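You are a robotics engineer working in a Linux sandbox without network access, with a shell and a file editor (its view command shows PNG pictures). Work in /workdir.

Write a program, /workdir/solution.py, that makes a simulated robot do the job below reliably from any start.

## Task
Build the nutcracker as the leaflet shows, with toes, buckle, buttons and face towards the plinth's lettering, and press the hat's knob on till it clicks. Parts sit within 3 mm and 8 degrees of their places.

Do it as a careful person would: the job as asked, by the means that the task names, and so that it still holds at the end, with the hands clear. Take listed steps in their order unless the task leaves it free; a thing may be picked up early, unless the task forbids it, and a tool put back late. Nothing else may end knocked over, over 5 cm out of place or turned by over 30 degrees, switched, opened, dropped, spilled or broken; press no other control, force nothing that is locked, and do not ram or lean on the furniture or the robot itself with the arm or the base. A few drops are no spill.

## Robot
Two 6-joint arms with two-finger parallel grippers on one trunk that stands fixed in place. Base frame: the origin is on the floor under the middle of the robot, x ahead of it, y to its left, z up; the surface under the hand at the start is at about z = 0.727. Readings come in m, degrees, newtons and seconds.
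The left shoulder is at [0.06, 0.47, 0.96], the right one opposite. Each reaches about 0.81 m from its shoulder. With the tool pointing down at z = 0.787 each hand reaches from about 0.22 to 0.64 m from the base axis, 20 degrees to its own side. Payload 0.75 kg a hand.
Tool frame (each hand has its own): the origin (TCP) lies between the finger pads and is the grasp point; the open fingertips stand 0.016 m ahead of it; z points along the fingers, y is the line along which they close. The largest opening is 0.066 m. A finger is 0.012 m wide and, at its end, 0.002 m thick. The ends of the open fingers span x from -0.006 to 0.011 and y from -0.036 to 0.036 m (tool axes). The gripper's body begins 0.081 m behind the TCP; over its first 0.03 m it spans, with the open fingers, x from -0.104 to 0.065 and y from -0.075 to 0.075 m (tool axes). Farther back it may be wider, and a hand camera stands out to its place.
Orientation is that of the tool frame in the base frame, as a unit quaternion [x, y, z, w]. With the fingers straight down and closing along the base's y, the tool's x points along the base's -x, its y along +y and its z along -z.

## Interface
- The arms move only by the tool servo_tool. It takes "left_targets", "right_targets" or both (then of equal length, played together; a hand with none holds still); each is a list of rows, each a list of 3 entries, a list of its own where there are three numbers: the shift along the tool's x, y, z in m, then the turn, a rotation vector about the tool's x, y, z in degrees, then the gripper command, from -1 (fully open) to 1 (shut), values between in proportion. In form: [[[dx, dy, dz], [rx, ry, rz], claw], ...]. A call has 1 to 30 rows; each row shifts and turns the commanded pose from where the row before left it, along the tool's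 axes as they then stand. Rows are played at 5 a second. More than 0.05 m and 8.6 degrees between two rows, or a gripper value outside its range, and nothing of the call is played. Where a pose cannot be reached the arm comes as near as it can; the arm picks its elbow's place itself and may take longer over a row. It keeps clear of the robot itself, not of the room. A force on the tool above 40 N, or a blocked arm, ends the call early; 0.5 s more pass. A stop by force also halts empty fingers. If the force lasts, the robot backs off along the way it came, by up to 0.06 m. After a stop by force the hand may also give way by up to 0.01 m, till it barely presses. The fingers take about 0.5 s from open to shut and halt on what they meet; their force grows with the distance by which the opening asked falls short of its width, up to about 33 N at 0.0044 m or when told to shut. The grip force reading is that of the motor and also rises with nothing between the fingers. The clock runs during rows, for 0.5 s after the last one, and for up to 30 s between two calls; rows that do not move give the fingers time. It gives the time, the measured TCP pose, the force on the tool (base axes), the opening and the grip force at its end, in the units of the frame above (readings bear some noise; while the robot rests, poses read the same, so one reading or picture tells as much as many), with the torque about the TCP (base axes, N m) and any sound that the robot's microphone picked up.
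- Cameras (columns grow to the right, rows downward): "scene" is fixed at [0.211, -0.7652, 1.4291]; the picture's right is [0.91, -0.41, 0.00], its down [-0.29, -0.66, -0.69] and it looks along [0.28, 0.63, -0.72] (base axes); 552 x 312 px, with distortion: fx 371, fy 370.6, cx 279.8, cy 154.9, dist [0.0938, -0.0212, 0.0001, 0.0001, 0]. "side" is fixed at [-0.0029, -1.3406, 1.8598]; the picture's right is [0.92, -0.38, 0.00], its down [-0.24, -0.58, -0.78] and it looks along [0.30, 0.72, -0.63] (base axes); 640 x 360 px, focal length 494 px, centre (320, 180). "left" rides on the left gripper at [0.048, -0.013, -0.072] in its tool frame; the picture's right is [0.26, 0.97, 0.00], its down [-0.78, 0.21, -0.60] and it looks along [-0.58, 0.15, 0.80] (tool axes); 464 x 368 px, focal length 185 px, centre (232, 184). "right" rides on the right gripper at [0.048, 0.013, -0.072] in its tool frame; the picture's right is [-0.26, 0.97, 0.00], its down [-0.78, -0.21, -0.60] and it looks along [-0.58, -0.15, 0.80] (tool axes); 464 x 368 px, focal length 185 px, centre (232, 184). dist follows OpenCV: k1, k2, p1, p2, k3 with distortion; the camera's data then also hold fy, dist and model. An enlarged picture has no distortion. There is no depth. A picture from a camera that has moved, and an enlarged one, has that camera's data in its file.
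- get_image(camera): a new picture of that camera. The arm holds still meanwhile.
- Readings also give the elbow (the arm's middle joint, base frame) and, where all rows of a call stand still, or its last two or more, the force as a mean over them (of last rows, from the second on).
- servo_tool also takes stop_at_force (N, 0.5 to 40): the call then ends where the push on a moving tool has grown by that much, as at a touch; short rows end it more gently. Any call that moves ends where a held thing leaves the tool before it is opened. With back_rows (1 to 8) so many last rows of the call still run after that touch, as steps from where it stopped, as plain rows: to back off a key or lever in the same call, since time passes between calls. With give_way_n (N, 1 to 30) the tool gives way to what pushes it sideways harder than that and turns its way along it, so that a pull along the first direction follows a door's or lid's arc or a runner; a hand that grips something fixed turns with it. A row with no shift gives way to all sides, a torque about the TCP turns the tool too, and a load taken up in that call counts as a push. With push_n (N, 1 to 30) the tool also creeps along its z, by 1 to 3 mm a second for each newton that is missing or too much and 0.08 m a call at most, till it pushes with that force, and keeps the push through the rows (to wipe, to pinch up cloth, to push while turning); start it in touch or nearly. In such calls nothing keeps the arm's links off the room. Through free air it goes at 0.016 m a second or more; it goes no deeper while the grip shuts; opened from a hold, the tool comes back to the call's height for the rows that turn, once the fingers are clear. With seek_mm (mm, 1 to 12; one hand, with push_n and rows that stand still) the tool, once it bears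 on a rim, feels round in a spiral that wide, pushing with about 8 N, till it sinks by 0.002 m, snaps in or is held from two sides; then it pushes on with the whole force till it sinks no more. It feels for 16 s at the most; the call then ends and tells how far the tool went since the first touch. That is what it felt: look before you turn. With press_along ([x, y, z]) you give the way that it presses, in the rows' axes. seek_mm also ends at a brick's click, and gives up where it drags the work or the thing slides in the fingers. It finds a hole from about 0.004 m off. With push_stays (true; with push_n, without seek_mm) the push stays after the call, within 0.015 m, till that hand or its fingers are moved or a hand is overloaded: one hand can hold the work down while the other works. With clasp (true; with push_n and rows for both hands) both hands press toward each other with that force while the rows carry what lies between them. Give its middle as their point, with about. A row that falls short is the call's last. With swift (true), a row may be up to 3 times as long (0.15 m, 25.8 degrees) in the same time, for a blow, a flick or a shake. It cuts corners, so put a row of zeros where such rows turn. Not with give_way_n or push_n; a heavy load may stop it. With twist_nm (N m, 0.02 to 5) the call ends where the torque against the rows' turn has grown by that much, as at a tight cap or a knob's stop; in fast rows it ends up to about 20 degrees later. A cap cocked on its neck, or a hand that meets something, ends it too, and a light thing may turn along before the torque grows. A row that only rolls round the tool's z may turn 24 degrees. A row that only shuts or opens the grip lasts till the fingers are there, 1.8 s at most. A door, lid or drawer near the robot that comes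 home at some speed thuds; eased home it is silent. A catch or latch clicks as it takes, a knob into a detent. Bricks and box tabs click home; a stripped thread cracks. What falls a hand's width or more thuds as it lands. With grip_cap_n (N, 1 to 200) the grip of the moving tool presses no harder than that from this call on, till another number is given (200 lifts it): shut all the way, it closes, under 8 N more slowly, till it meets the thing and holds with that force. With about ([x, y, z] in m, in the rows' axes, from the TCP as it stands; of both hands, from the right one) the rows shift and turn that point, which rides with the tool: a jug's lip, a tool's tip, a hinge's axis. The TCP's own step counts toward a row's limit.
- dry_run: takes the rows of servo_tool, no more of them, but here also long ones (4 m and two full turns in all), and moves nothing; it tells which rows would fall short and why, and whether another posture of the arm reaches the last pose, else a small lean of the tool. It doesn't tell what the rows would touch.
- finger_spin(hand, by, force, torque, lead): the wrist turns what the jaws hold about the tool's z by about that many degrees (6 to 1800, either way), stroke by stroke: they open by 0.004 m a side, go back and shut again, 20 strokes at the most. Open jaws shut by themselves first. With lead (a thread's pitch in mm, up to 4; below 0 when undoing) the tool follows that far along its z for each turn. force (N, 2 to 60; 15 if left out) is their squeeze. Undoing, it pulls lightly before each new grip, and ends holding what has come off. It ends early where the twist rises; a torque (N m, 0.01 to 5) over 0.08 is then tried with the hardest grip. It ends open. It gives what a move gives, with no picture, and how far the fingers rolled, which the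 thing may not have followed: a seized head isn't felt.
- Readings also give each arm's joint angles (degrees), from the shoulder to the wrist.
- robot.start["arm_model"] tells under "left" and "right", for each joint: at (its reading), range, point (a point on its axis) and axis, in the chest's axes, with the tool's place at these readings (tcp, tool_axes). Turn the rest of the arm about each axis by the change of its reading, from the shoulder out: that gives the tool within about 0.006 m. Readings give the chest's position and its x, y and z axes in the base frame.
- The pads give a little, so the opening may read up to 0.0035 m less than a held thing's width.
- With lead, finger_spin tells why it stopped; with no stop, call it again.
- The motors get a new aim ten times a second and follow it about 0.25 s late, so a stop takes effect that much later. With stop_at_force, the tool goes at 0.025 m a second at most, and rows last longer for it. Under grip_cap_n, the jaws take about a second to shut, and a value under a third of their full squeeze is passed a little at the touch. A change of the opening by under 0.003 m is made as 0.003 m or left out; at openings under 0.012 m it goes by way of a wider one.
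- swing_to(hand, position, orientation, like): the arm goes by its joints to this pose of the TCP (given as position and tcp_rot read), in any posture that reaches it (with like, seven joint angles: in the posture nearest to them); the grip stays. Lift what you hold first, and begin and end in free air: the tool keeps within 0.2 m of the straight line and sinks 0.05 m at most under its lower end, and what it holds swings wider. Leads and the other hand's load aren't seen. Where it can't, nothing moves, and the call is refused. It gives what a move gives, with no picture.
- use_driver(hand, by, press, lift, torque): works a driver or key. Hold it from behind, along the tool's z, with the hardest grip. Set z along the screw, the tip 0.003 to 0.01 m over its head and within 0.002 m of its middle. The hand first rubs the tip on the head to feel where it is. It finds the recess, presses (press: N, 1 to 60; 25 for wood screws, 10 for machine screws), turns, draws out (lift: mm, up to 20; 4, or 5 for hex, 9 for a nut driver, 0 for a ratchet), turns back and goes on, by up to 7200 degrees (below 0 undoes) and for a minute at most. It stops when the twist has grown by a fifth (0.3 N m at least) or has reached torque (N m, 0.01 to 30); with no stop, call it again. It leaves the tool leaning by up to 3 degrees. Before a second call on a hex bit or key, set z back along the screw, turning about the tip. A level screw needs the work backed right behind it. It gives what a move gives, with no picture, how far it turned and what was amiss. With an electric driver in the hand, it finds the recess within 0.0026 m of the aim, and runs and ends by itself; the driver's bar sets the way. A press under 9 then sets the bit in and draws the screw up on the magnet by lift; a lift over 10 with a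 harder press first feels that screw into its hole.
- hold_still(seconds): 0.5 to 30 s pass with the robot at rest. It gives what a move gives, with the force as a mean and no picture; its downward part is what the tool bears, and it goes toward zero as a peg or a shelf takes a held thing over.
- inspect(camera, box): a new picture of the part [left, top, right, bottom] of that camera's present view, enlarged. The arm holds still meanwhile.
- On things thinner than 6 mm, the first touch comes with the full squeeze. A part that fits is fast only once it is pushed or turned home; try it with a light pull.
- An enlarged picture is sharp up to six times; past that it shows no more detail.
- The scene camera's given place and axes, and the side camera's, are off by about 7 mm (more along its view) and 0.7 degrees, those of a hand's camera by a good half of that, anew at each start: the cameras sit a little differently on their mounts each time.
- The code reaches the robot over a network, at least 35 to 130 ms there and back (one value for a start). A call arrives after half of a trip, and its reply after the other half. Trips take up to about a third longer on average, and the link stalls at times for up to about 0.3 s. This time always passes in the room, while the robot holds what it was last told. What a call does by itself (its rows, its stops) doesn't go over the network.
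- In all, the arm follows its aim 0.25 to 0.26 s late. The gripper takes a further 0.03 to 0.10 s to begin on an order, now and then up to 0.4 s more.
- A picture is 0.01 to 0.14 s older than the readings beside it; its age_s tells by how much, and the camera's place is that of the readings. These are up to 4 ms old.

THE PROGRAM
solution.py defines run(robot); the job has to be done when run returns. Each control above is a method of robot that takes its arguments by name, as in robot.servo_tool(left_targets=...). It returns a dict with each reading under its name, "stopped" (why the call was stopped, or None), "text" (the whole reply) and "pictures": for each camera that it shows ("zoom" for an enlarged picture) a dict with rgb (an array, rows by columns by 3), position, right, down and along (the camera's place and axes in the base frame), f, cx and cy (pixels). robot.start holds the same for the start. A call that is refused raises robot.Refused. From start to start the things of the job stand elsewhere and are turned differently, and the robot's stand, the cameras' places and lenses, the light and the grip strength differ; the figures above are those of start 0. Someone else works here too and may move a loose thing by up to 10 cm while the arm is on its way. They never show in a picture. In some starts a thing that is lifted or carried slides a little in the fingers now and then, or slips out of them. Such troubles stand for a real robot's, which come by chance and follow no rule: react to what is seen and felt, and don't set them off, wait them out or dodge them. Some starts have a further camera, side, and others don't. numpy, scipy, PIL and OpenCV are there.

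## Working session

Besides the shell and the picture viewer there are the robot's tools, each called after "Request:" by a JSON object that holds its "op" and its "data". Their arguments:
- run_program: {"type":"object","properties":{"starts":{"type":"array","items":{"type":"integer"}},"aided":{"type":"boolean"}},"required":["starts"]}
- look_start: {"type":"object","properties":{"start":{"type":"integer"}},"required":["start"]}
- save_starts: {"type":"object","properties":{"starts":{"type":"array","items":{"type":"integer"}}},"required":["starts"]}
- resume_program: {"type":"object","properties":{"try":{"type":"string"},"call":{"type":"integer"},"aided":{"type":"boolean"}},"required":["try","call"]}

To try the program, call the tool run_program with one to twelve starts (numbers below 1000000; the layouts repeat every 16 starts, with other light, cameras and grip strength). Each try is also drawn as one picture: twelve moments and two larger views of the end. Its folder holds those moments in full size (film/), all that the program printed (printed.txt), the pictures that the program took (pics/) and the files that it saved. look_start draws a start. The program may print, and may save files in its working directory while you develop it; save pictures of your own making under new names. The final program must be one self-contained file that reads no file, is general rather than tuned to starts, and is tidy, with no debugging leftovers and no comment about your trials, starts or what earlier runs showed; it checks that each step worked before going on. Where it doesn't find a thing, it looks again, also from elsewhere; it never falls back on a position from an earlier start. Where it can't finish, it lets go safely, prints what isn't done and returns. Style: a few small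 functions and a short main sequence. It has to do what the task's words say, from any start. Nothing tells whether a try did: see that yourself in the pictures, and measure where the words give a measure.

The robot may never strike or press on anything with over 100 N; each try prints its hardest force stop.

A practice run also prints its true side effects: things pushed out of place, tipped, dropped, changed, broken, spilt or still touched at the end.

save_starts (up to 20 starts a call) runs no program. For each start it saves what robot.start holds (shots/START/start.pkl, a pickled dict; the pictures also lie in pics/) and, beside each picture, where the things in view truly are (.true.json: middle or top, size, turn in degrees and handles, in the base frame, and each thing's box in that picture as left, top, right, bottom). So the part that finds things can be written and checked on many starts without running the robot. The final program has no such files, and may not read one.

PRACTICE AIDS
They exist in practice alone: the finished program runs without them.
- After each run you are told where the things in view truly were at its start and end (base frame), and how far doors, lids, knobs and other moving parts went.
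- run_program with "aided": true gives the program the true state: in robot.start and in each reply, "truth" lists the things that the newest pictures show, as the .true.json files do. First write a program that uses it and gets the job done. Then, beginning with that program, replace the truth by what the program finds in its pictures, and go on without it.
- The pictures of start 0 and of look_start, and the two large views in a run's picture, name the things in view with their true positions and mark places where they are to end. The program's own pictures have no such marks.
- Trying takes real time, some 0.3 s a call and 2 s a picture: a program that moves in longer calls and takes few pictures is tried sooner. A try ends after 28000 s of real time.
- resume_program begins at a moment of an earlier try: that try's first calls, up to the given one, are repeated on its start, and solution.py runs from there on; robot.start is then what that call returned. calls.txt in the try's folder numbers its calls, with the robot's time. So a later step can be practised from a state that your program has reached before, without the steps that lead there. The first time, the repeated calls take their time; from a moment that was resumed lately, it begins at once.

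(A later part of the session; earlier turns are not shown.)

```bash
cd /workdir && cat src/d_*.py src/e_*.py
```

```text
# ---------------------------------------------------------------- the arms

UPPER_ARM, FOREARM, HAND = np.array([0.05955, 0, 0.3]), 0.3, 0.1997
LOW, HIGH = np.array([[-60, -100, 24, -168, 8, -168], [150, 69.3, 172, 168, 122, 168]]) * DEG
STIFFNESS = np.array([43, 265, 227, 78, 37, 10])  # N m / rad
DRAG = np.array([0.12, 0.8, 0.45, 0.25, 0.25, 0.3]) * DEG  # how far friction keeps each joint behind its aim
OPEN = 66 * MM


def rod(first, last):
    """Balls ([x, y, z, radius], given in mm) from first to last, close enough to form a rod."""
    first, span, shares = np.array(first), np.subtract(last, first), [0]
    while shares[-1] < 1:
        shares.append(shares[-1] + max(3, first[3] + span[3] * shares[-1]) / norm(span[:3]))
    return (first + np.outer(np.minimum(shares, 1), span)) * MM


def finger(side):
    wedge = block((-1.35, 8.65), (0, 1.5), (16,)) + block((-21.15, 19.15), (5.6, 26), (-38,))
    window = [(x, (16 - z) * 0.1037 + y, z) for x, z in ((2.35, -1.6), (-10.75, -37.5), (9.25, -37.5)) for y in (-0.02, 1)]
    return Shape(1.5, *[('black', np.array(points) * [1, side, 1]) for points in (wedge, window)])


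def knuckle(side):
    points = [(x + 17.6, z, y - 51.5) for x, y, z in lathe((12, 5), (12, 27))[::3]]
    points += block((-20.4, 20.6), (4, 25), (-37,)) + block((-29.4,), (5, 27), (-55, -75))
    return Shape(1000, ('black', np.array(points) * [1, side, 1]))


JAWS = [(side, piece(side)) for piece in (finger, knuckle) for side in SIDES]
PALM = Shape(1000, *[('black', block(*size)) for size in (((-32, 36), (-75, 75), (-103, -77)),
                                                          ((-112, -60), (-24, 24), (-135, -90)),
                                                          ((-70, 25), (-35, 35), (-220, -100)))])
SLEEVE = slab('black', (0, 300), (-35, 35), (-35, 35))
FINGER_BALLS = np.vstack([rod((3.7 + 4.2 * k, 0.9, 15.2, 0.9), (10.5 * k - 1, 15.8, -38, 10.4)) for k in (-1, 0, 1)]
                         + [rod((-18, 16, z, 12), (18, 16, z, 12)) for z in (-52, -70)])
PALM_BALLS = np.vstack([rod((x, -60, -89, 21), (x, 60, -89, 21)) for x in (-16, 20)]
                       + [rod((53, -13, -85, 20), (53, 13, -85, 20)), rod((-30, 0, -110, 33), (-88, 0, -112, 33)),
                          rod((-20, 0, -140, 55), (-20, 0, -195, 55))])
SLEEVE_BALLS = rod((0, 0, 0, 45), (270, 0, 0, 45))


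def jaws(tool, width):
    return [Body(shape, tool @ pose(at=side * Y * width / 2)) for side, shape in JAWS]


def carried(T, balls):
    """The balls (..., ball, 4) of a frame at the poses T (..., 4, 4)."""
    centres = balls[..., :3] @ np.swapaxes(T[..., :3, :3], -1, -2) + T[..., None, :3, 3]
    return np.concatenate([centres, np.broadcast_to(balls[..., 3:], centres[..., :1].shape)], -1)


def finger_balls(opening):
    balls = FINGER_BALLS + np.asarray(opening)[..., None, None] * [0, 0.5, 0, 0]
    return np.concatenate([balls, balls * [1, -1, 1, 1]], -2)


class Trouble(Exception):
    """A step did not go as planned."""


class Arm:
    """One arm with its camera. Its joints are the motors' readings plus offsets that calibrate() finds."""

    def __init__(self, robot, side):
        self.robot, self.side, self.reading = robot, side, robot.start
        self.sign = 1 if side == 'left' else -1
        self.shoulder = self.given_shoulder = pose(at=(0.06, 0.47 * self.sign, 0.96))
        self.aim, self.limits = (np.delete(robot.start['arm_model'][side][key], 2, 0).T * DEG for key in ('at', 'range'))
        self.sag, self.drag, self.way = np.array([0, -1, -0.35, 0, 0, 0]) * DEG, DRAG, np.ones(6)
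        self.offsets, self.opening = np.zeros(6), OPEN
        self.mount = self.given_mount = inv(self.pose) @ camera_pose(robot.start['pictures'][side])
        self.likely_mount = self.mount, spread(4, 0.4)
        self.lens = View(robot.start['pictures'][side], None)
        self.held, self.in_hand, self.taken_at, self.heard_click = None, None, None, False

    def links(self, joints):
        """Poses of the forearm and the tool at the joint angles (..., 6)."""
        q, up, ahead = np.moveaxis(joints, -1, 0), -self.sign * Z, -self.sign * X
        elbow = self.shoulder @ spin(up, q[0]) @ spin(Y, q[1]) @ pose(at=UPPER_ARM) @ spin(Y, q[2] - np.pi / 2)
        wrist = elbow @ pose(at=FOREARM * X) @ spin(ahead, q[3]) @ spin(Y, q[4]) @ spin(ahead, q[5])
        return elbow, wrist @ pose(Y * np.pi / 2, HAND * X)

    def forward(self, joints):
        return self.links(joints)[1]

    def inverse(self, T):
        """Joint angles for tool poses (..., 4, 4); out of reach, the elbow comes out straight."""
        T = inv(self.shoulder) @ T
        x, y, z = np.moveaxis(T[..., :3, 3] - HAND * T[..., :3, 2], -1, 0)
        upper, crook, out = norm(UPPER_ARM), np.arctan2(UPPER_ARM[0], UPPER_ARM[2]), np.hypot(x, y)
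        bend = np.arccos(np.clip((out ** 2 + z ** 2 - upper ** 2 - FOREARM ** 2) / (2 * upper * FOREARM), -1, 1))
        lean = np.arctan2(out, z) - np.arctan2(FOREARM * np.sin(bend), upper + FOREARM * np.cos(bend))
        M = spin(Y, np.pi / 2 - lean - bend) @ spin(Z, -np.arctan2(y, x)) @ T @ spin(Y, -np.pi / 2)
        return np.stack([-self.sign * np.arctan2(y, x), lean - crook, bend + crook,
                         -self.sign * np.arctan2(M[..., 1, 0], -M[..., 2, 0]), np.arccos(np.clip(M[..., 0, 0], -1, 1)),
                         -self.sign * np.arctan2(M[..., 0, 1], M[..., 0, 2])], -1)

    def read(self, name):
        return np.array(self.reading[f'{self.side}_{name}'])

    def motors(self, T):
        """The motors' angles at which the robot reports the tool pose T."""
        return self.inverse(self.shoulder @ inv(self.given_shoulder) @ T)

    @property
    def joints(self):
        return self.motors(pose(Rotation.from_quat(self.read('tcp_rot')).as_matrix(), self.read('position'))) + self.offsets

    @property
    def pose(self):
        return self.forward(self.joints)

    def balls(self, joints, opening):
        """Balls that enclose the forearm, the hand and its load at the joint angles (..., 6)."""
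        forearm, tool = self.links(joints)
        balls = [carried(tool, finger_balls(opening)), carried(tool, PALM_BALLS), carried(forearm, SLEEVE_BALLS)]
        if self.held:
            balls.append(carried(tool @ self.in_hand, self.held.shape.balls))
        return np.concatenate(balls, -2)

    def bodies(self, joints):
        """The fingers, the hand and the forearm at the joint angles."""
        forearm, tool = self.links(joints)
        return jaws(tool, self.read('grip_width')) + [Body(PALM, tool), Body(SLEEVE, forearm)]

    def preview(self, joints, in_the_way=()):
        """The frame that the camera would have at the joint angles."""
        eye = Body(None, self.forward(joints) @ self.mount)
        eye.blockers = [*jaws(self.forward(joints), self.opening), *in_the_way]
        return self.lens.through(eye)

    def note(self, reading):
        """Take in the reply to a move."""
        self.reading = reading
        trace('reading', self)  #DEV
        self.heard_click |= 'snap' in str(reading.get('heard'))
        if reading['stopped']:
            self.aim = self.joints - self.offsets
        if part := self.held:
            part.pose = self.pose @ self.in_hand
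            if self.read('grip_width') < 4 * MM:
                self.held = None
                raise Trouble(f'the {part.name} is not in the fingers')
        if reading['stopped']:
            raise Trouble(f'the {self.side} arm was stopped: {reading["stopped"]}')

    def play(self, aims):
        """Command the motors through a list of joint angles, a row each."""
        aims = np.clip(aims, self.limits[0] + 0.1 * DEG, self.limits[1] - 0.1 * DEG)
        poses = self.forward(np.vstack([self.aim, aims]))
        claw = 1.0 if self.held else float(np.clip(1 - 2 * self.opening / OPEN, -1, 1))
        rows = [[step[:3, 3].tolist(), Rotation.from_matrix(step[:3, :3]).as_rotvec(degrees=True).tolist(), claw]
                for step in inv(poses[:-1]) @ poses[1:]]
        try:
            reading = self.robot.servo_tool(**{f'{self.side}_targets': rows})
        except self.robot.Refused as refusal:
            raise Trouble(f'a move of the {self.side} arm was refused: {refusal}') from refusal
        self.aim = aims[-1]
        self.note(reading)

    def anchor(self):
        """Command the present aim outright, so that the errors of relative rows do not add up."""
        T = self.given_shoulder @ inv(self.shoulder) @ self.forward(self.aim)
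        try:
            self.note(self.robot.swing_to(hand=self.side, position=T[:3, 3].tolist(),
                                          orientation=Rotation.from_matrix(T[:3, :3]).as_quat().tolist(),
                                          like=np.insert(self.aim / DEG, 2, 0).tolist()))
        except self.robot.Refused as refusal:
            trace('REFUSED', str(refusal)[:200])  #DEV
            self.play([self.aim] * 2)

    def glide(self, aim, pace=1.0, rest=2):
        """Ease the motors to an aim."""
        poses = self.forward(np.linspace(self.aim, aim, 9))
        steps = offset(poses[:-1], poses[1:]) * 8 * np.pi / 2
        count = int(max(norm(steps[:, :3], axis=1).max() / 0.045, norm(steps[:, 3:], axis=1).max() / (8 * DEG),
                        np.abs(aim - self.aim).max() / (7 * DEG)) / pace) + 1
        if count + rest > 30:
            self.glide((self.aim + aim) / 2, pace, 0)
            return self.glide(aim, pace, rest)
        share = (1 - np.cos(np.pi * np.minimum(np.arange(1, count + rest + 1) / count, 1))) / 2
        self.play(self.aim + share[:, None] * (aim - self.aim))

    def move(self, joints, pace=0.3, learning=0.6):
        """Go to joint angles, aiming past them by the lag that each joint has shown in that direction."""
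        self.way = np.where(np.abs(joints - self.joints) > 0.03 * DEG, np.sign(joints - self.joints), self.way)
        lead = self.sag + self.way * self.drag - self.offsets
        self.glide(joints + lead, pace, 1)
        miss, before = learning * np.clip(self.aim - lead - self.joints, -DEG, DEG), self.drag
        self.drag = np.clip(before + self.way * miss / 2, 0.3 * DRAG, 1.4 * DRAG)
        self.sag = self.sag + miss - self.way * (self.drag - before)

    def slide(self, goal, step=15 * MM):
        """Go straight to a tool pose, correcting the course after every step."""
        start = self.pose
        span = offset(start, goal)
        count = int(max(norm(span[:3]), 0.1 * norm(span[3:])) / step + 0.99)
        for k in range(1, count + 1):
            self.move(self.inverse(moved(start, span * k / count)))

    def settle(self, goal, tolerance, tries=8):
        """Correct the tool's position till it is within tolerance of the goal, or twice that in height."""
        for _ in range(tries):
            if norm(offset(self.pose, goal)[:3] * [1, 1, 0.5]) < tolerance:
                return
            self.move(self.inverse(goal))
            trace('settle', self, goal)  #DEV

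    def press(self, goal, force, stir=0.0, aside=(0, 0, 0)):
        """Push down from a tool pose with a force, circling out to stir, in the way that the soft joints give."""
        joints = self.inverse(goal)
        jacobian = offset(goal, self.forward(joints + 1e-4 * np.eye(6)))[:, :3] / 1e-4
        by_force = jacobian / STIFFNESS[:, None]
        by_shift = by_force @ inv(jacobian.T @ by_force)
        down = self.sag + np.sign(self.inverse(raised(goal, -MM)) - joints) * self.drag
        aim = joints - self.offsets + down - force * by_force[:, 2] + by_shift @ aside
        self.glide(aim, 0.3, 1)
        if stir:
            circles = spin(Z, np.arange(20))[:, :3, 0] * np.interp(np.arange(20), (0, 6, 13, 19), (0, 1, 1, 0))[:, None]
            self.play(aim + stir * circles @ by_shift.T)

    def relax(self):
        """Take the strain off the joints, so that the hand stays put when it lets go."""
        self.glide(self.joints - self.offsets + self.sag, 0.3, 1)

    def grip(self, opening):
        self.opening = min(opening, OPEN)
        self.play([self.aim] * 3)


class Shot(Body):
    """An arm's camera where it stands now."""

    def __init__(self, arm, in_the_way):
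        self.arm, self.in_the_way = arm, in_the_way
        self.motors, self.width = arm.joints - arm.offsets, arm.read('grip_width')
        super().__init__(None, self.expected)
        self.frame = arm.lens.through(self)

    @property
    def expected(self):
        """The camera's pose by the arm's joints."""
        return self.arm.forward(self.motors + self.arm.offsets) @ self.arm.mount

    @property
    def blockers(self):
        return jaws(self.pose @ inv(self.arm.mount), self.width) + self.in_the_way

    def picture(self, box):
        return self.arm.robot.inspect(camera=self.arm.side, box=np.round(box, 2).tolist())['pictures']['zoom']

    def panorama(self):
        """All that the camera sees, joined from four enlarged quarters."""
        half = np.tile(self.frame.size / 2, 2)
        quarters = [[self.picture(half * (x, y, x + 1, y + 1)) for x in (0, 1)] for y in (0, 1)]
        rgb = join(*[join(left['rgb'], right['rgb'], 1) for left, right in quarters], 0)
        return View({**quarters[0][0], 'rgb': rgb}, self)

    def close_up(self, points, margin=15 * MM):
        """An enlarged view of the points and so much around them."""
        size, (pixels, depth) = self.frame.size, self.frame.project(points)
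        pixels = np.clip(pixels, 0, size)
        share = (np.ptp(pixels, axis=0) + 2 * margin * self.frame.f / depth.mean()) / size
        half = size / 2 * np.clip(share.max(), 1 / 6, 1)
        middle = np.clip((pixels.min(0) + pixels.max(0)) / 2, half, size - half)
        return View(self.picture(np.r_[middle - half, middle + half]), self)


# ---------------------------------------------------------------- planning

PARK = np.array([0, -35, 100, 0, 95, 0]) * DEG
TOUR = np.array([[5, -20, 125, 15, 35, 155], [-5, 15, 80, 10, 115, -5], [20, 10, 80, -15, 100, -80],
                 [55, 25, 65, -20, 60, -140], [45, -10, 120, -35, 40, -130]]) * DEG
RAISES = np.array([[0, s, e, 0, 0, 0] for s, e in ((0, 0), (-7, 0), (-20, 0), (-15, 22), (-35, 20), (-55, 45))]) * DEG
TURNS = spin(Z, np.arange(0, 360, 10) * DEG)
BACK, LIFT, HOVER, GAP = 50 * MM, 40 * MM, 20 * MM, 10 * MM
RANDOM = np.random.default_rng(0)


def slack(joints, stretch=0.0):
    """How far the joints are from their nearest limit, if the elbow may stretch so much farther than it should."""
    return np.minimum(joints - LOW + [0, 0, stretch, 0, 0, 0], HIGH - joints).min(-1)


def route(arm, goal, obstacles):
    """Joint angles to pass through on a short way to the goal that keeps well clear of the obstacles."""
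    start = arm.joints
    least = min(0, *clearance(arm.balls(np.array([start, goal]), arm.opening), obstacles)) - MM
    above = [*(start + RAISES[1:]), *(goal + RAISES[1:]), PARK]
    strays = [end + RANDOM.normal(0, 15 * DEG, 6) for end in (start, goal) for _ in range(7)]
    for stops, margin in (([], 25 * MM), (above, least), (above + strays, least)):
        nodes = np.array([start, goal] + [np.clip(stop, LOW, HIGH) for stop in stops])
        pairs = np.triu_indices(len(nodes), 1)
        balls = arm.balls(np.linspace(nodes[pairs[0]], nodes[pairs[1]], 30), arm.opening)
        steps = norm(np.gradient(balls[..., ::9, :3], axis=0), axis=-1).max(-1)
        gaps = clearance(balls, obstacles, 45 * MM)
        costs, narrowest = np.zeros((2, len(nodes), len(nodes)))
        costs[pairs] = 0.1 + (steps * (1 + 300 * np.exp((steps / 2 - gaps) / (5 * MM)))).sum(0)
        narrowest[pairs] = narrowest[pairs[::-1]] = gaps.min(0)
        following, path = dijkstra(costs, False, 1, True)[1], [0]
        while path[-1] != 1:
            path.append(following[path[-1]])
        if narrowest[path[:-1], path[1:]].min() > margin:
            return nodes[path[1:]]
    raise Trouble(f'no free way for the {arm.side} arm')


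def viewpoints(arm, points, distances, obstacles):
    """Postures from which the arm's camera has all the points in its frame."""
    tools = np.tile(np.eye(4), (8000, 1, 1))
    tools[:, :3, :3] = Rotation.random(len(tools), RANDOM).as_matrix()
    in_tool = arm.mount[:3, 3] + RANDOM.uniform(*distances, (len(tools), 1)) * [-0.32, 0, 0.95]
    tools[:, :3, 3] = (points.min(0) + points.max(0)) / 2 - (tools[:, :3, :3] @ in_tool[..., None])[..., 0]
    joints = arm.inverse(tools)
    joints = joints[(slack(joints) > 0) & (joints[:, 2] > 35 * DEG) & (np.abs(joints[:, 3]) < 110 * DEG)]
    joints = joints[clearance(arm.balls(joints, arm.opening), obstacles, 40 * MM) > 35 * MM]
    return [q for q in joints[:200] if arm.preview(q).shows(points, 15).all()]


def close_viewpoints(arm, points, obstacles):
    postures = viewpoints(arm, points, (0.14, 0.3), obstacles)
    return (postures if len(postures) > 20 else postures + viewpoints(arm, points, (0.3, 0.45), obstacles))[:70]


def grasps_at(kind, height, wide, narrow):
    """Tool poses round one waist of a part, their jaw widths and their costs."""
    depths = {8 * MM: 0, 3.5 * MM: 0.6, 3 * MM - narrow / 3: 16}  # how far the fingertips pass the axis, and its cost
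    leans = [spin(Y, np.pi - lean * DEG) for lean in range(0, 151, 10)]
    hands = [spin(Z, roll) @ pose(at=(-3.7 * MM, 0, depth - 16 * MM)) for roll in (0, np.pi) for depth in depths]
    length = SHAPES[kind].corners[:, 2].max()
    holds = [raised(lean, height) for lean in leans] + [raised(spin(X, np.pi / 2), length / 2)]
    poses = TURNS[:, None] @ np.array([hold @ hand for hold in holds for hand in hands])
    across, along, endwise = np.moveaxis(np.abs(poses[..., :3, 1]), -1, 0)
    widths = 2 * np.hypot(wide * across, narrow * along) + length * endwise
    costs = (np.resize(list(depths.values()), poses.shape[1]) + 0.25 * np.arccos(-poses[..., 2, 2]) ** 2 + 3 * endwise
             + (wide > narrow) * (20 * along ** 2 * across + 1.5) * across)
    part = [Body(SHAPES[kind], pose())]
    closed = clearance(carried(poses, finger_balls(widths)), part, 0.0) > -1.5 * MM
    entering = np.min([clearance(carried(poses @ pose(at=-Z * BACK * k), finger_balls(widths + GAP)), part, 6 * MM)
                       for k in np.linspace(0.15, 1, 6)], 0)
    costs += 4 * np.exp(1 - entering / MM) + 3 * ~(np.roll(closed, 1, 0) & np.roll(closed, -1, 0))
    return poses, widths, np.where(closed & (entering > MM) & (widths < OPEN - 6 * MM), costs, np.inf)


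@functools.cache
def grasps(kind):
    """Tool poses in a part's frame (by turn about its axis and by style), their jaw widths and their costs."""
    poses, widths, costs = zip(*[grasps_at(kind, *np.array(waist) * MM) for waist in WAISTS[kind]])
    return np.hstack(poses), np.hstack(widths), np.hstack([cost + 3 * rank for rank, cost in enumerate(costs)])


def drawn_out(kind, T):
    """The shift that brings a part at the pose T out from under the edge of the robot's stand."""
    return pose(at=X * max(0, 0.19 - apply(T, SHAPES[kind].corners)[:, 0].min()))


def grasp_costs(arm, kind, T, lift, obstacles):
    """What it costs the arm to take or leave a part at the pose T with each of its grasps."""
    (poses, widths, own), shares = grasps(kind), (0, 0.15, 0.35, 0.6, 1)
    joints = arm.inverse(np.array([T @ poses @ pose(at=-Z * BACK * k) for k in shares]
                                  + [drawn_out(kind, T) @ raised(T, lift * k) @ poses for k in shares]))
    usable = np.isfinite(own) & (slack(joints).min(0) > 0) & (np.ptp(joints, axis=0).max(-1) < 70 * DEG)
    openings = [np.minimum(widths + GAP, OPEN)] * 5 + [widths] * 5
    usable[usable] = clearance(arm.balls(joints[0, usable], widths[usable]), obstacles, 2 * MM) > MM
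    gaps = np.min([clearance(arm.balls(q[usable], opening[usable]), obstacles, 12 * MM) for q, opening in zip(joints, openings)], 0)
    costs = np.full(own.shape, np.inf)
    strain = 2 * np.exp(-slack(joints[:, usable], -5 * DEG).min(0) / (8 * DEG))
    costs[usable] = np.where(gaps > MM, (5 * MM / gaps) ** 2 + strain, np.inf)
    return costs + own / 2


def stations(arms, kind, T, any_turn, lift, obstacles):
    """The pose T, or all its turns about the part's axis, each with its costs by arm and grasp."""
    costs = np.array([grasp_costs(arm, kind, T, lift, obstacles) for arm in arms])
    return [(T @ turn, np.roll(costs, -k, 1)) for k, turn in enumerate(TURNS if any_turn else TURNS[:1])]


def cheapest_carry(start, goals, rests):
    """Of the ways from the costs start to a goal, by way of up to two rests: the cost and the first carry."""
    places = goals + rests
    costs = np.array([costs.ravel() for _, costs in places], np.float32)
    onward = np.r_[np.zeros(len(goals)), np.full(len(rests), np.inf)].astype(np.float32)
    for _ in range(2):
        onward[len(goals):] = 2 + (costs[len(goals):] + (costs + onward[:, None]).min(0)).min(1)
    total = costs + onward[:, None] + start.ravel().astype(np.float32)
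    place, choice = np.unravel_index(total.argmin(), total.shape)
    return total[place, choice], np.unravel_index(choice, start.shape), places[place][0], place < len(goals)
```

```bash
cd /workdir && cat src/f_*.py src/g_*.py
```

```text
# ---------------------------------------------------------------- the bench and what is known of it

TABLE = slab('table', (0, 1200), (-1200, 1200), (-60, -12))
STAND = Body(Shape(1000, ('none', block((-200, 179), (-700, 700), (800, 836)) + block((-200, 165), (-700, 700), (772,))),
                   *[disc('none', 85, 836, 1000, at=(60, 470 * s)) for s in SIDES]), pose())
UNSEEN = Body(Shape(1000, ('none', block((100, 1000), (-1000, 1000), (0, 830))),
                    ('none', block((660, 1000), (-1000, 1000), (0, 1010)))), pose())


class Bench:
    """The two arms and the things before them."""

    def __init__(self, robot):
        self.arms = [Arm(robot, side) for side in ('left', 'right')]
        self.plinth, self.board = Body(PLINTH, pose(at=0.74 * Z), 'plinth'), Body(BOARD, pose(), 'board')
        self.fixtures, self.loose, self.built = [STAND, UNSEEN], [], []
        self.refuted = []  # the kinds and places of finds that a close look did not bear out

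    @property
    def table(self):
        return Body(TABLE, pose(at=self.plinth.pose[2, 3] * Z))

    @property
    def step(self):
        """The leaflet's next step: the kind of part, what it goes on, its seat there and how far it slides down."""
        kind, on, seat, entry = STEPS[len(self.built)]
        base = next(body for body in [self.plinth] + self.built if body.name == on)
        return kind, base, pose(at=np.array(seat) * MM), entry * MM

    def shift_work(self, shift):
        for body in [self.plinth] + self.built:
            body.pose = shift @ body.pose

    def scene(self, *without):
        bodies = [self.table, self.board, self.plinth] + self.fixtures + self.loose + self.built
        return [body for body in bodies if body not in without]

    def other(self, arm):
        return self.arms[arm is self.arms[0]]

    def obstacles(self, arm, ahead=()):
        """What an arm has to keep clear of; the other arm counts as it stands and at the tool poses ahead of it."""
        other = self.other(arm)
        postures = [other.joints, *map(other.inverse, ahead)]
        return self.scene(arm.held) + [body for joints in postures for body in other.bodies(joints)]

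    def travel(self, arm, joints):
        if joints is PARK and np.abs(joints - arm.joints).max() < 3 * DEG:
            return
        for stop in route(arm, joints, self.obstacles(arm)):
            arm.move(stop, pace=1, learning=0)
        arm.anchor()

    def shoot(self, arm):
        other = self.other(arm)
        return Shot(arm, other.bodies(other.joints))

    def tour(self):
        """Views of the whole table, by one arm after the other."""
        views = []
        for arm in self.arms:
            self.travel(self.other(arm), PARK)
            arm.opening = OPEN
            postures = TOUR + RANDOM.uniform(-3, 3, TOUR.shape) * DEG
            for joints in postures[clearance(arm.balls(postures, OPEN), self.obstacles(arm)) > 25 * MM]:
                self.travel(arm, joints)
                views.append(self.shoot(arm).panorama())
        return views

    def face(self, arm, bodies, points, known, ahead=()):
        """Shoot the points from where the arm's camera adds most to what the known views tell of the bodies."""
        scene, others, obstacles = self.scene(), self.shoot(arm).in_the_way, self.obstacles(arm, ahead)
        so_far = [sum((4 * Outline(view, body, scene).information() for view in known), spread(2, 6)) for body in bodies]

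        def doubt(joints):
            view = arm.preview(joints, others)
            total = sum(np.diag(inv(weight + Outline(view, body, scene).information())) @ np.repeat([1, body.shape.radius ** 2], 3)
                        for body, weight in zip(bodies, so_far))
            return total * (1 + 0.05 * norm(joints - arm.joints))

        postures = close_viewpoints(arm, points, obstacles)
        if not postures:
            raise Trouble(f'the {arm.side} camera cannot face the {bodies[0].name}')
        self.travel(arm, min(postures, key=doubt))
        return self.shoot(arm)

    def free_spots(self, part):
        """The freest place in each of twelve fields of the board, the handiest first."""
        middles, spots = block(range(-250, 251, 100), (-65, 65), (0,)), []
        for field in apply(self.board.pose, np.array(middles)[:, None] * MM + grid(60 * MM, 10 * MM, (X, Y))):
            free = np.minimum(room(field + 10 * MM * Z, self.scene(part)[2:]), part.shape.radius + 50 * MM)
            merit = free - 0.2 * norm(field[:, :2] - (0.35, 0), axis=1)
            spots.append((-merit.max(), *field[merit.argmax()]))
        return np.array(sorted(spots))[:, 1:]

    def stands(self, part):
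        """Poses in which a part can stand on the board."""
        return np.vstack([pose(at=spot) @ TURNS for spot in self.free_spots(part)])

    def plan(self, part, seat=None, entry=0):
        """The next carry of a part toward its seat, or else a free place: arm, grasp, width, place, whether the last."""
        def options(places, any_turn, lift=LIFT):
            return [each for T in places for each in stations(self.arms, part.name, T, any_turn, lift, self.scene(part))]

        spots, round_part, rests = [pose(at=spot) for spot in self.free_spots(part)], part.name not in KEYED, []
        sunk = min(room(part.corners, [self.board, self.table]).min(), 0)
        start = options([raised(part.pose, -sunk)], False)[0][1]
        goals = options(spots[:4], True) if seat is None else options([seat], round_part, entry + HOVER)
        best = cheapest_carry(start, goals, rests)
        if best[0] > 5:
            rests += options(spots, True)
            best = cheapest_carry(start, goals, rests)
        if best[0] > 11 and part.pose[2, 2] < 0.3:
            ways = [pose(at=-np.r_[part.middle[:2], part.corners[:, 2].min()]) @ part.pose]
            ways += [turns[0] for turns in restings(part.name)[1::3] if part.pose[2, 2] < -0.3]
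            rests += options([spot @ turn @ way for spot in spots[:5] for turn in TURNS[::4] for way in ways], round_part)
            best = cheapest_carry(start, goals, rests)
        cost, (arm, *grasp), place, home = best
        if not np.isfinite(cost):
            raise Trouble(f'no grasp takes the {part.name} to its place')
        poses, widths, _ = grasps(part.name)
        trace('plan', part.name, cost, arm, grasp, home)  #DEV
        return self.arms[arm], poses[tuple(grasp)], widths[tuple(grasp)], place, home


# ---------------------------------------------------------------- calibrating the arms on the plinth

Fix = collections.namedtuple('Fix', 'shot eye weight')


def green_patches(view, height):
    """Poses of the plinth that would explain the green patches in a view."""
    red, green, blue = np.log(view.smooth + 40.0).transpose(2, 0, 1)
    mask = cv2.morphologyEx(np.uint8(green - np.maximum(red, blue) > 0.08), cv2.MORPH_OPEN, np.ones((3, 3)))
    for contour in cv2.findContours(mask, cv2.RETR_EXTERNAL, cv2.CHAIN_APPROX_SIMPLE)[0]:
        rays, eye = view.rays(contour[:, 0]), view.eye.pose[:3, 3]
        ground = eye + rays * (height + 20 * MM - eye[2]) / np.minimum(rays[:, 2:], -0.01)
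        middle, sides, angle = cv2.minAreaRect(ground[:, :2].astype(np.float32))
        if 0.07 < min(sides) < 0.2 and 0.12 < max(sides) < 0.25:
            yield from (pose(Z * (angle + turn) * DEG, (*middle, height)) for turn in range(0, 360, 90))


def fixes_in(bench, views):
    """Where the cameras were in the plinth's frame, for those of the views that show the plinth."""
    for view in views:
        probe, shot = Body(PLINTH, bench.plinth.pose), view.eye
        guesses = [probe.pose, *green_patches(view, probe.pose[2, 3])]
        seen = search([view], probe, [probe], guesses, grid(20 * MM, 4 * MM), 4 * MM, spread(20, 4))
        if seen > 0.35 and view.shows(probe.corners[:8]).sum() > 4:
            outlines, covariance = fit([view], [probe], [probe], {shot: (shot.pose, spread(15, 3))}, 2 * MM)
            trace('fix', seen, support(outlines, probe))  #DEV
            if support(outlines, probe) > 0.6:
                yield Fix(shot, inv(probe.pose) @ shot.pose, np.linalg.cholesky(inv(covariance + inv(BY_JOINTS))).T)


def adjust(bench, fixes):
    """Find the plinth's pose and the errors of the arms that explain the fixes; gives the fixes that agree."""
    if not fixes:
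        raise Trouble('the plinth was not found')
    fixes = sorted(fixes, key=lambda fix: fix.shot.arm.side)
    plinth = fixes[-1].shot.expected @ inv(fixes[-1].eye)
    plinth = pose(Z * np.arctan2(plinth[1, 0], plinth[0, 0]), plinth[:3, 3])
    start = [(arm.offsets, arm.mount, arm.shoulder) for arm in bench.arms]

    def misses(change):
        bench.plinth.pose, doubts, found = moved(plinth, np.r_[change[:3], 0, 0, change[3]]), [], []
        for arm, (offsets, mount, shoulder), own in zip(bench.arms, start, change[4:].reshape(2, 3, 6)):
            arm.offsets, arm.mount, arm.shoulder = offsets + own[0], moved(mount, own[1]), moved(shoulder, own[2])
            doubts += [arm.offsets / DEG / (0.7, 0.5, 0.5, 3, 2, 3),
                       offset(arm.likely_mount[0], arm.mount) @ np.sqrt(arm.likely_mount[1]),
                       offset(arm.given_shoulder, arm.shoulder) @ np.sqrt(spread(3, 0.3))]
            if its := [(fix.shot.motors, fix.eye, fix.weight) for fix in fixes if fix.shot.arm is arm]:
                motors, eyes, weights = map(np.array, zip(*its))
                errors = offset(arm.forward(motors + arm.offsets) @ arm.mount, bench.plinth.pose @ eyes)
                found += list((weights @ errors[..., None])[..., 0])
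        return np.concatenate(found + doubts)

    best = least_squares(misses, np.zeros(40), loss='soft_l1', f_scale=2, x_scale=0.01, max_nfev=20)
    worst = np.abs(misses(best.x)).reshape(-1, 6).max(1)[:len(fixes)]
    trace('adjust', worst)  #DEV
    return fixes if worst.max() < 7 else adjust(bench, [fix for fix, miss in zip(fixes, worst) if miss < worst.max()])


def measure_mount(arm, views):
    """Measure where a camera sits on its hand from how it sees the fingers."""
    eye, hands = Body(None, arm.mount), {view: jaws(pose(), view.eye.width) for view in views if view.eye.arm is arm}
    eye.pose = pose(at=-sum(sweep([view.through(eye)], hand[:2], hand, grid(10 * MM, MM), MM)[0]
                            for view, hand in hands.items()) / len(hands)) @ eye.pose
    for reach in np.array([2, 0.8, 0.4]) * MM:
        outlines = [outline for view, hand in hands.items()
                    for outline in outlines_of([view.through(eye)], hand[:2], hand, reach)]
        solve(outlines, {eye: (arm.mount, spread(3, 0.4))}, reach * np.geomspace(1, 0.3, 5))
    arm.likely_mount = eye.pose, spread(0.15, 0.15, 0.3, 0.15, 0.15, 0.1)


def circle_plinth(bench, arm):
    """Close views of the plinth from postures that differ as much as can be."""
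    bench.travel(bench.other(arm), PARK)
    arm.opening, done = OPEN, list(TOUR)
    postures = viewpoints(arm, bench.plinth.corners, (0.22, 0.34), bench.obstacles(arm))
    for _ in postures[:10]:
        done.append(max(postures, key=lambda joints: norm((joints - done) * [2, 2, 2, 1, 1, 0.5], axis=1).min()))
        bench.travel(arm, done[-1])
        yield bench.shoot(arm).close_up(bench.plinth.corners)


def calibrate(bench):
    """Learn how the arms truly stand from the plinth, anew if that was moved meanwhile; gives views of the table."""
    for _ in range(3):
        views = bench.tour()
        fixes = adjust(bench, list(fixes_in(bench, views)))
        for arm in bench.arms[::-1]:
            wanted = 9 - sum(fix.shot.arm is arm for fix in fixes)
            fixes += itertools.islice(fixes_in(bench, circle_plinth(bench, arm)), wanted)
            measure_mount(arm, views)
        fixes = adjust(bench, fixes)
        trace('calibrated', bench, 0, fixes)  #DEV
        if min(sum(fix.shot.arm is arm for fix in fixes) for arm in bench.arms) > 6:
            for view in views:
                view.eye.pose = view.eye.expected
            return views
    raise Trouble('the plinth was not seen well enough')
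```

```bash
cd /workdir && cat src/h_*.py
```

```text
# ---------------------------------------------------------------- finding things

RESTING = spread(10, 10, 3, 6, 6, 20)
LEVEL = spread(20, 20, 0.3, 0.1, 0.1, 5)
SURE, SEEN, STILL_THERE = 0.5, 0.27, 0.15  # the least ratings of a sure find, of any find, and of a thing where it was left


@functools.cache
def restings(kind):
    """The ways in which a part can rest with its middle over the origin, upright first, each in all its turns."""
    shape, ways = SHAPES[kind], []
    faces = ConvexHull(shape.corners - shape.middle).equations
    for down in [-Z, X] + [Z] * (kind != 'leg') + [-X, Y, -Y] * (kind in KEYED):
        *down, depth = faces[(faces[:, :3] @ down / faces[:, 3]).argmin()]
        T = pose(Rotation.align_vectors(-Z, down)[0].as_matrix(), -depth * Z) @ pose(at=-shape.middle)
        ways.append(TURNS[::2 if kind in KEYED or abs(down[2]) < 0.9 else 36] @ T)
    return ways


def overlay(views, images, points, scene):
    """For each view, its image's values at a grid of points, masked where these are hidden."""
    layers = []
    for view, image in zip(views, images):
        (pixels, depth), seen = view.project(points), view.shows(points)
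        seen[seen] = view.cast(scene, pixels[seen])[0] * depth[seen] < 1
        hidden = cv2.dilate(np.uint8(~seen), np.ones((5, 5)))
        values = np.atleast_3d(sample(image, pixels))
        layers.append(np.ma.array(values, mask=hidden[..., None] + 0 * values))
    return np.ma.stack(layers)


def find_work(bench, views):
    """Find the plinth again, with what is built on it."""
    before = bench.plinth.pose
    seen = search(views, bench.plinth, [bench.plinth] + bench.built, before @ spin(Z, np.arange(-30, 31, 10) * DEG),
                  grid(0.16, 6 * MM, (X, Y)), 5 * MM, LEVEL)
    found, bench.plinth.pose = bench.plinth.pose, before
    trace('work', seen, fmt(offset(before, found)[:3] * 1000))  #DEV
    if seen < SEEN:
        raise Trouble('the plinth is not to be seen')
    bench.shift_work(found @ inv(before))


def find_furnishings(bench, views):
    """Find the board under the plinth and the leaflet behind it, in a picture of the table as from above."""
    level = bench.plinth.pose[2, 3] - 6 * MM
    points = np.array(block(range(1000, 100, -3), range(750, -750, -3), (level / MM,))).reshape(300, 500, 3) * MM
    rgb = np.ma.median(overlay(views, [view.smooth for view in views], points, [STAND]), 0)
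    rgb = rgb.data[tuple(ndimage.distance_transform_edt(rgb.mask[..., 0], return_indices=True)[1])]
    warmth = np.clip(np.log((rgb[..., :1] + 10) / (rgb[..., 2:] + 10)), 0.15, 0.8)
    rgb = 150 + warmth * [80, 0, -80]
    above = View(dict(rgb=rgb, f=1 / MM, cx=250, cy=150), Body(None, pose(-np.c_[Y, X, Z], (0.55, 0, level + 3))))
    board, lip = bench.board, Body(slab('white', (-210, 210), (0, 100), (0, 10), 5), None)
    search([above], board, [board, bench.table], pose(at=bench.plinth.pose[:3, 3]) @ spin(Z, np.arange(-180, 0, 4) * DEG),
           grid(0.18, 12 * MM, (X, Y)), 10 * MM, LEVEL)
    priors = {board: (board.pose, LEVEL), **{view.eye: (view.eye.expected, spread(1.5, 0.3)) for view in views}}
    fit(views, [board, bench.plinth], [board, bench.table, bench.plinth] + bench.built, priors, 6 * MM)
    behind = [board.pose @ pose(Z * turn * DEG, (x, 0.3, -12 * MM)) for turn in range(-40, 41, 5) for x in (-0.22, 0, 0.22)]
    seen = search([above], lip, [lip, bench.table], behind, grid(0.17, 12 * MM, (X, Y)), 10 * MM, LEVEL)
    trace('furnishings', above, board, lip, seen)  #DEV
    bench.fixtures = [STAND, Body(LEAFLET, lip.pose)]


def bumps(bench, views):
    """Points on and around the board at which the views agree that something small stands out, the plainest first."""
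    points = np.array(block(range(-520, 521, 4), range(-240, 301, 4), (6,))).reshape(261, -1, 3) * MM
    points, solid = apply(bench.board.pose, points), [bench.plinth] + bench.fixtures + bench.built
    points[room(points, [bench.plinth]) < 0] += 30 * MM * Z
    blobs = [cv2.blur(sum(cv2.cornerMinEigenVal(colour, 21) for colour in cv2.split(view.smooth)), (11, 11))
             for view in views]
    layers = np.ma.log(overlay(views, blobs, points, solid)[..., 0] / 3e-5 + 1)
    strength = ndimage.gaussian_filter((layers.sum(0) / (layers.count(0) + 0.5)).filled(0), 2)
    strength -= 0.7 * ndimage.grey_opening(strength, 32)
    trace('bump', strength)  #DEV
    peaks = (strength == ndimage.maximum_filter(strength, 7)) & (strength > 0.7)
    return points[peaks][np.argsort(-strength[peaks])][:45]


def clear_views(bench, views, point):
    """The pieces around a point of the views that show it from near and from aside."""
    def hindrance(view):
        near = point + grid(20 * MM, 20 * MM) + 20 * MM * Z
        pixels, depth = view.project(near)
        hidden = (view.cast(bench.scene()[2:], pixels)[0] * depth > 1) | ~view.shows(near)
        return depth.mean() + hidden.mean() + 0.4 * unit(view.eye.pose[:3, 3] - point)[2] ** 6

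    return [view.around(point, 0.11) for view in sorted(views, key=hindrance)[:3] if view.shows(point)]


def strokes(colours):
    """Where the side of the head, unrolled to half mm by degrees, has dark lines or spots."""
    light = tones(colours)[..., 0]
    return np.minimum((ndimage.grey_closing(light, (13, 1)) - light) / 0.25, 1)


def face_merits(views, head, scene):
    """How well a head's face, turned on by each whole degree, suits the dark strokes that the views show on it."""
    side, painted = wrapped(*np.meshgrid(np.arange(-180, 180), np.arange(80) / 2)) * MM, np.full((80, 360, 3), 200, np.uint8)
    for paint, corners in FACE:
        cv2.fillPoly(painted, [np.int32(np.round(corners * (1, 2) + (180, 0)))], PAINTS[paint])
    points, evidence = apply(head.pose, side), np.zeros(side.shape[:2])
    for view in views:
        pixels, depth = view.project(points)
        facing = (unit(apply(inv(head.pose), view.eye.pose[:3, 3]) - side) * unit(side * [1, 1, 0])).sum(-1)
        seen = view.shows(points) & (facing > 0.4)
        seen[seen] = view.cast(scene, pixels[seen])[0] * (depth[seen] - 2 * MM) < 1
        evidence += seen * facing * (strokes(sample(view.smooth, pixels)) - 0.3)
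    return np.fft.irfft(np.fft.rfft(evidence) * np.fft.rfft(strokes(painted)).conj()).sum(0) / strokes(painted).sum()


def likely_turns(views, part, scene):
    """The turns about its own axis that are worth trying on a part, the likeliest first."""
    if part.name != 'head':
        return TURNS[::2 if part.name in KEYED else 36]
    merits = face_merits(views, part, scene) - np.interp(range(360), (0, 20, 180, 340, 360), (0, 0.02, 0.03, 0.02, 0))
    trace('face', merits)  #DEV
    return spin(Z, merits.argmax() * DEG) @ TURNS[np.roll(merits, -merits.argmax())[::10] > merits.max() - 0.05]


def orient(views, part, scene, eyes=()):
    """Fit a part again in its likely turns about its own axis, and end for end if it lies; rates the fit."""
    poses = np.empty((0, 4, 4))
    for part.pose in [part.pose] + [part.pose @ part.shape.end_for_end] * bool(abs(part.pose[2, 2]) < 0.7):
        part.pose = pose(at=sweep(views, [part], scene, grid(12 * MM, MM, [part.pose[:3, 2]]), 1.2 * MM)[0]) @ part.pose
        poses = np.vstack([poses, part.pose @ likely_turns(views, part, scene)])
    gaps = clearance(carried(poses, part.shape.balls), [body for body in scene if body is not part], 0.0)
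    return search(views, part, scene, poses[gaps > gaps.max() - 5 * MM], grid(4.5 * MM, 1.5 * MM), 1.2 * MM, RESTING, eyes)


def try_kind(bench, views, point, kind, upright, instead_of=None):
    """A part of that kind, upright or not, as it best explains the views near a point; and how well it does."""
    part, place = Body(SHAPES[kind], None, kind), pose(at=point - 6 * MM * Z)
    scene = [body for body in bench.scene(instead_of) if room(point, [body]) < 0.08] + [part]
    size, (standing, *others) = part.shape.radius, restings(kind)
    shifts = grid((40 if instead_of else 12) * MM + 0.45 * size, 2.5 * MM + 0.06 * size, (X, Y))
    shifts = np.vstack([shifts - drop * MM * Z for drop in (0, 6, 12)])
    local = apply(inv(bench.board.pose), point)
    for axis in np.flatnonzero(np.abs(np.abs(local) - BOARD.half)[:2] < size):
        others.append(spin(np.cross(Z, bench.board.pose[:3, axis]), np.sign(local[axis]) * 20 * DEG) @ standing)
    poses = place @ (standing if upright else np.vstack(others))
    rating = search(views, part, scene, poses, shifts, 1.5 * MM + 0.04 * size, RESTING)
    rating = orient(views, part, scene) if rating > SEEN else rating
    sunk = room(part.corners, [bench.board, bench.table] + [bench.plinth] * (kind != 'drum')) < -3 * MM
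    core = apply(part.pose, part.shape.balls[:, :3]) * 0.7 + part.middle * 0.3
    shown = sum(np.mean(view.shows(core) & (view.cast(scene, view.project(core)[0])[2] == len(scene) - 1)) for view in views)
    return rating * (1 - sunk.mean()) ** 2 * min(shown / 1.2, 1), part


def best_kit(bench, found, least):
    """The best rated of the found parts, as many of each kind as are not built in yet, and the kinds that lack."""
    parts, lacking = [], collections.Counter(step[0] for step in STEPS[len(bench.built):])
    found = [(rating * 0.8 ** sum(name == part.name and norm(place - part.middle) < 20 * MM for name, place in bench.refuted), part)
             for rating, part in found]
    for rating, part in sorted(found, key=lambda pair: -pair[0]):
        if rating > least and lacking[part.name] and room(part.middle, parts) > 0.6 * part.shape.half.min():
            parts.append(part)
            lacking[part.name] -= 1
    return parts, list(+lacking)


def find_parts(bench, views, found):
    """Add what the views show of the parts that still lack, with ratings, to those found."""
    bench.loose, (kind, base, seat, _) = [], bench.step
    point = apply(base.pose @ seat, 8 * MM * Z)
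    found.append(try_kind(bench, clear_views(bench, views, point), point, kind, True))
    for upright, (rank, point) in itertools.product((True, False), enumerate(bumps(bench, views))):
        sure, lacking = best_kit(bench, found, np.interp(rank, (10, 24), (SURE, 0.8 * SURE)))
        if lacking and room(point, sure) > 8 * MM:
            pieces = clear_views(bench, views, point)
            found += [try_kind(bench, pieces, point, kind, upright) for kind in lacking]
    bench.loose = best_kit(bench, found, SEEN)[0]
    trace('survey', bench, views, found)  #DEV


def survey(bench, views):
    """Find the work, the board, the leaflet and the loose parts in views of the whole table; in doubt, look again."""
    found = []
    for again in (False, True, True):
        views = bench.tour() if again else views
        find_work(bench, views)
        find_furnishings(bench, views)
        find_parts(bench, views, found)
        for part in bench.loose[len(best_kit(bench, found, SURE)[0]):]:
            with contextlib.suppress(Trouble):
                examine(bench, part)
                found.append((1.0, part))
        if not best_kit(bench, found, SURE)[1]:
            break


def telling_view(bench, part, views, margin=35 * MM):
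    """A close view of a part, by either arm and from a new side, that best tells its pose from a rival one."""
    rival, others = Body(part.shape, (part.rivals or [part.pose @ spin(Z, np.pi)])[0]), bench.scene(part)
    sides = [unit(view.eye.pose[:3, 3] - part.middle) for view in views]

    def merit(arm, joints):
        view = arm.preview(joints)
        pixel, depth = view.project(part.middle)
        pixels = pixel + grid(1, 0.07, (X, Y))[:, :2] * part.shape.radius * view.f / depth
        (_, paint, which), (_, other_paint, _) = (view.cast([body] + others, pixels) for body in (part, rival))
        novelty = min([1] + [norm(unit(view.eye.pose[:3, 3] - part.middle) - side) for side in sides])
        return ((paint != other_paint).sum() + 0.1 * (which == 0).sum()) * novelty / (depth + 0.1)

    options = [(arm, joints) for arm in bench.arms
               for joints in close_viewpoints(arm, part.corners, bench.scene() + bench.other(arm).bodies(PARK))]
    if not options:
        raise Trouble(f'no camera can face the {part.name}')
    arm, joints = max(options, key=lambda option: merit(*option))
    bench.travel(bench.other(arm), PARK)
    bench.travel(arm, joints)
    return bench.shoot(arm).close_up(part.corners, margin)


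def locate(bench, part, views):
    """Measure a loose part in close views, even if it has rolled or fallen over."""
    before, point = part.pose, np.r_[part.middle[:2], bench.board.pose[2, 3] + 6 * MM]
    search(views, part, bench.scene(), [part.pose], grid(14 * MM, 2 * MM), 2 * MM, RESTING)
    seen = orient(views, part, bench.scene(), [view.eye for view in views[1:]])
    if seen < 2 * SEEN:
        for rating, other in [try_kind(bench, views, point, part.name, upright, part) for upright in (True, False)]:
            trace('other', seen, rating)  #DEV
            if rating > seen + 0.1:
                seen, part.pose, part.rivals = rating, other.pose, other.rivals
    trace('observe', 'examine', views, bench.scene(), [part], [before], [seen])  #DEV
    if seen < SEEN:
        part.pose = before
        bench.refuted.append((part.name, part.middle))
        raise Trouble(f'the {part.name} is not where it was seen')


def countersink(bench, view, leg):
    """How plainly a view shows the countersink round the bore in a leg's foot; below 0 where it shows a bare bore."""
    fit([view], [leg], bench.scene(), {leg: (leg.pose, spread(1, 1))}, 1.5 * MM)
    pixels, depth = view.project(apply(leg.pose, np.multiply.outer((3.9 * MM, 4.5 * MM), TURNS[:, :3, 0])))
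    colours = sample(view.smooth, pixels)
    telling = (view.cast(bench.scene(), pixels[1])[0] * (depth[1] - MM) < 1) & (colours.min((0, 2)) < 245)
    step = ndimage.uniform_filter1d(np.subtract(*tones(colours)[..., 0]) * telling, 5, mode='wrap')
    facing = unit(leg.pose[:3, 3] - view.eye.pose[:3, 3]) @ leg.pose[:3, 2]
    trace('ring', facing, telling, step, view, pixels)  #DEV
    return max(facing - 0.3, 0) * telling @ (np.minimum(np.abs(step), 0.06) - 0.018)


def find_foot(bench, leg):
    """Settle which end of a lying leg is its foot."""
    views, ends, votes = [], (leg.pose, leg.pose @ leg.shape.end_for_end), np.zeros(2)
    while len(views) < 4 and np.ptp(votes) < 0.25:
        views.append(telling_view(bench, leg, views, 0))
        for end, leg.pose in enumerate(ends):
            votes[end] += countersink(bench, views[-1], leg)
        leg.pose, leg.rivals = ends[votes.argmax()], [ends[1 - votes.argmax()]]
    trace('votes', fmt(votes, 2))  #DEV


def in_doubt(bench, part, views):
    if part.name == 'head':
        return face_merits(views, part, bench.scene())[0] < 0.15
    return part.rivals and part.name != 'leg'


def examine(bench, part):
    """Look closely at a loose part from new sides till its pose is beyond doubt; gives the arm that faces it."""
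    for arm in bench.arms:
        arm.opening = OPEN
    views = [telling_view(bench, part, [])]
    while len(views) < 2 or len(views) < 4 and in_doubt(bench, part, views):
        views.append(telling_view(bench, part, views))
        locate(bench, part, views)
    if part.name == 'leg' and abs(part.pose[2, 2]) < 0.7:
        find_foot(bench, part)
    return views[-1].eye.arm
```

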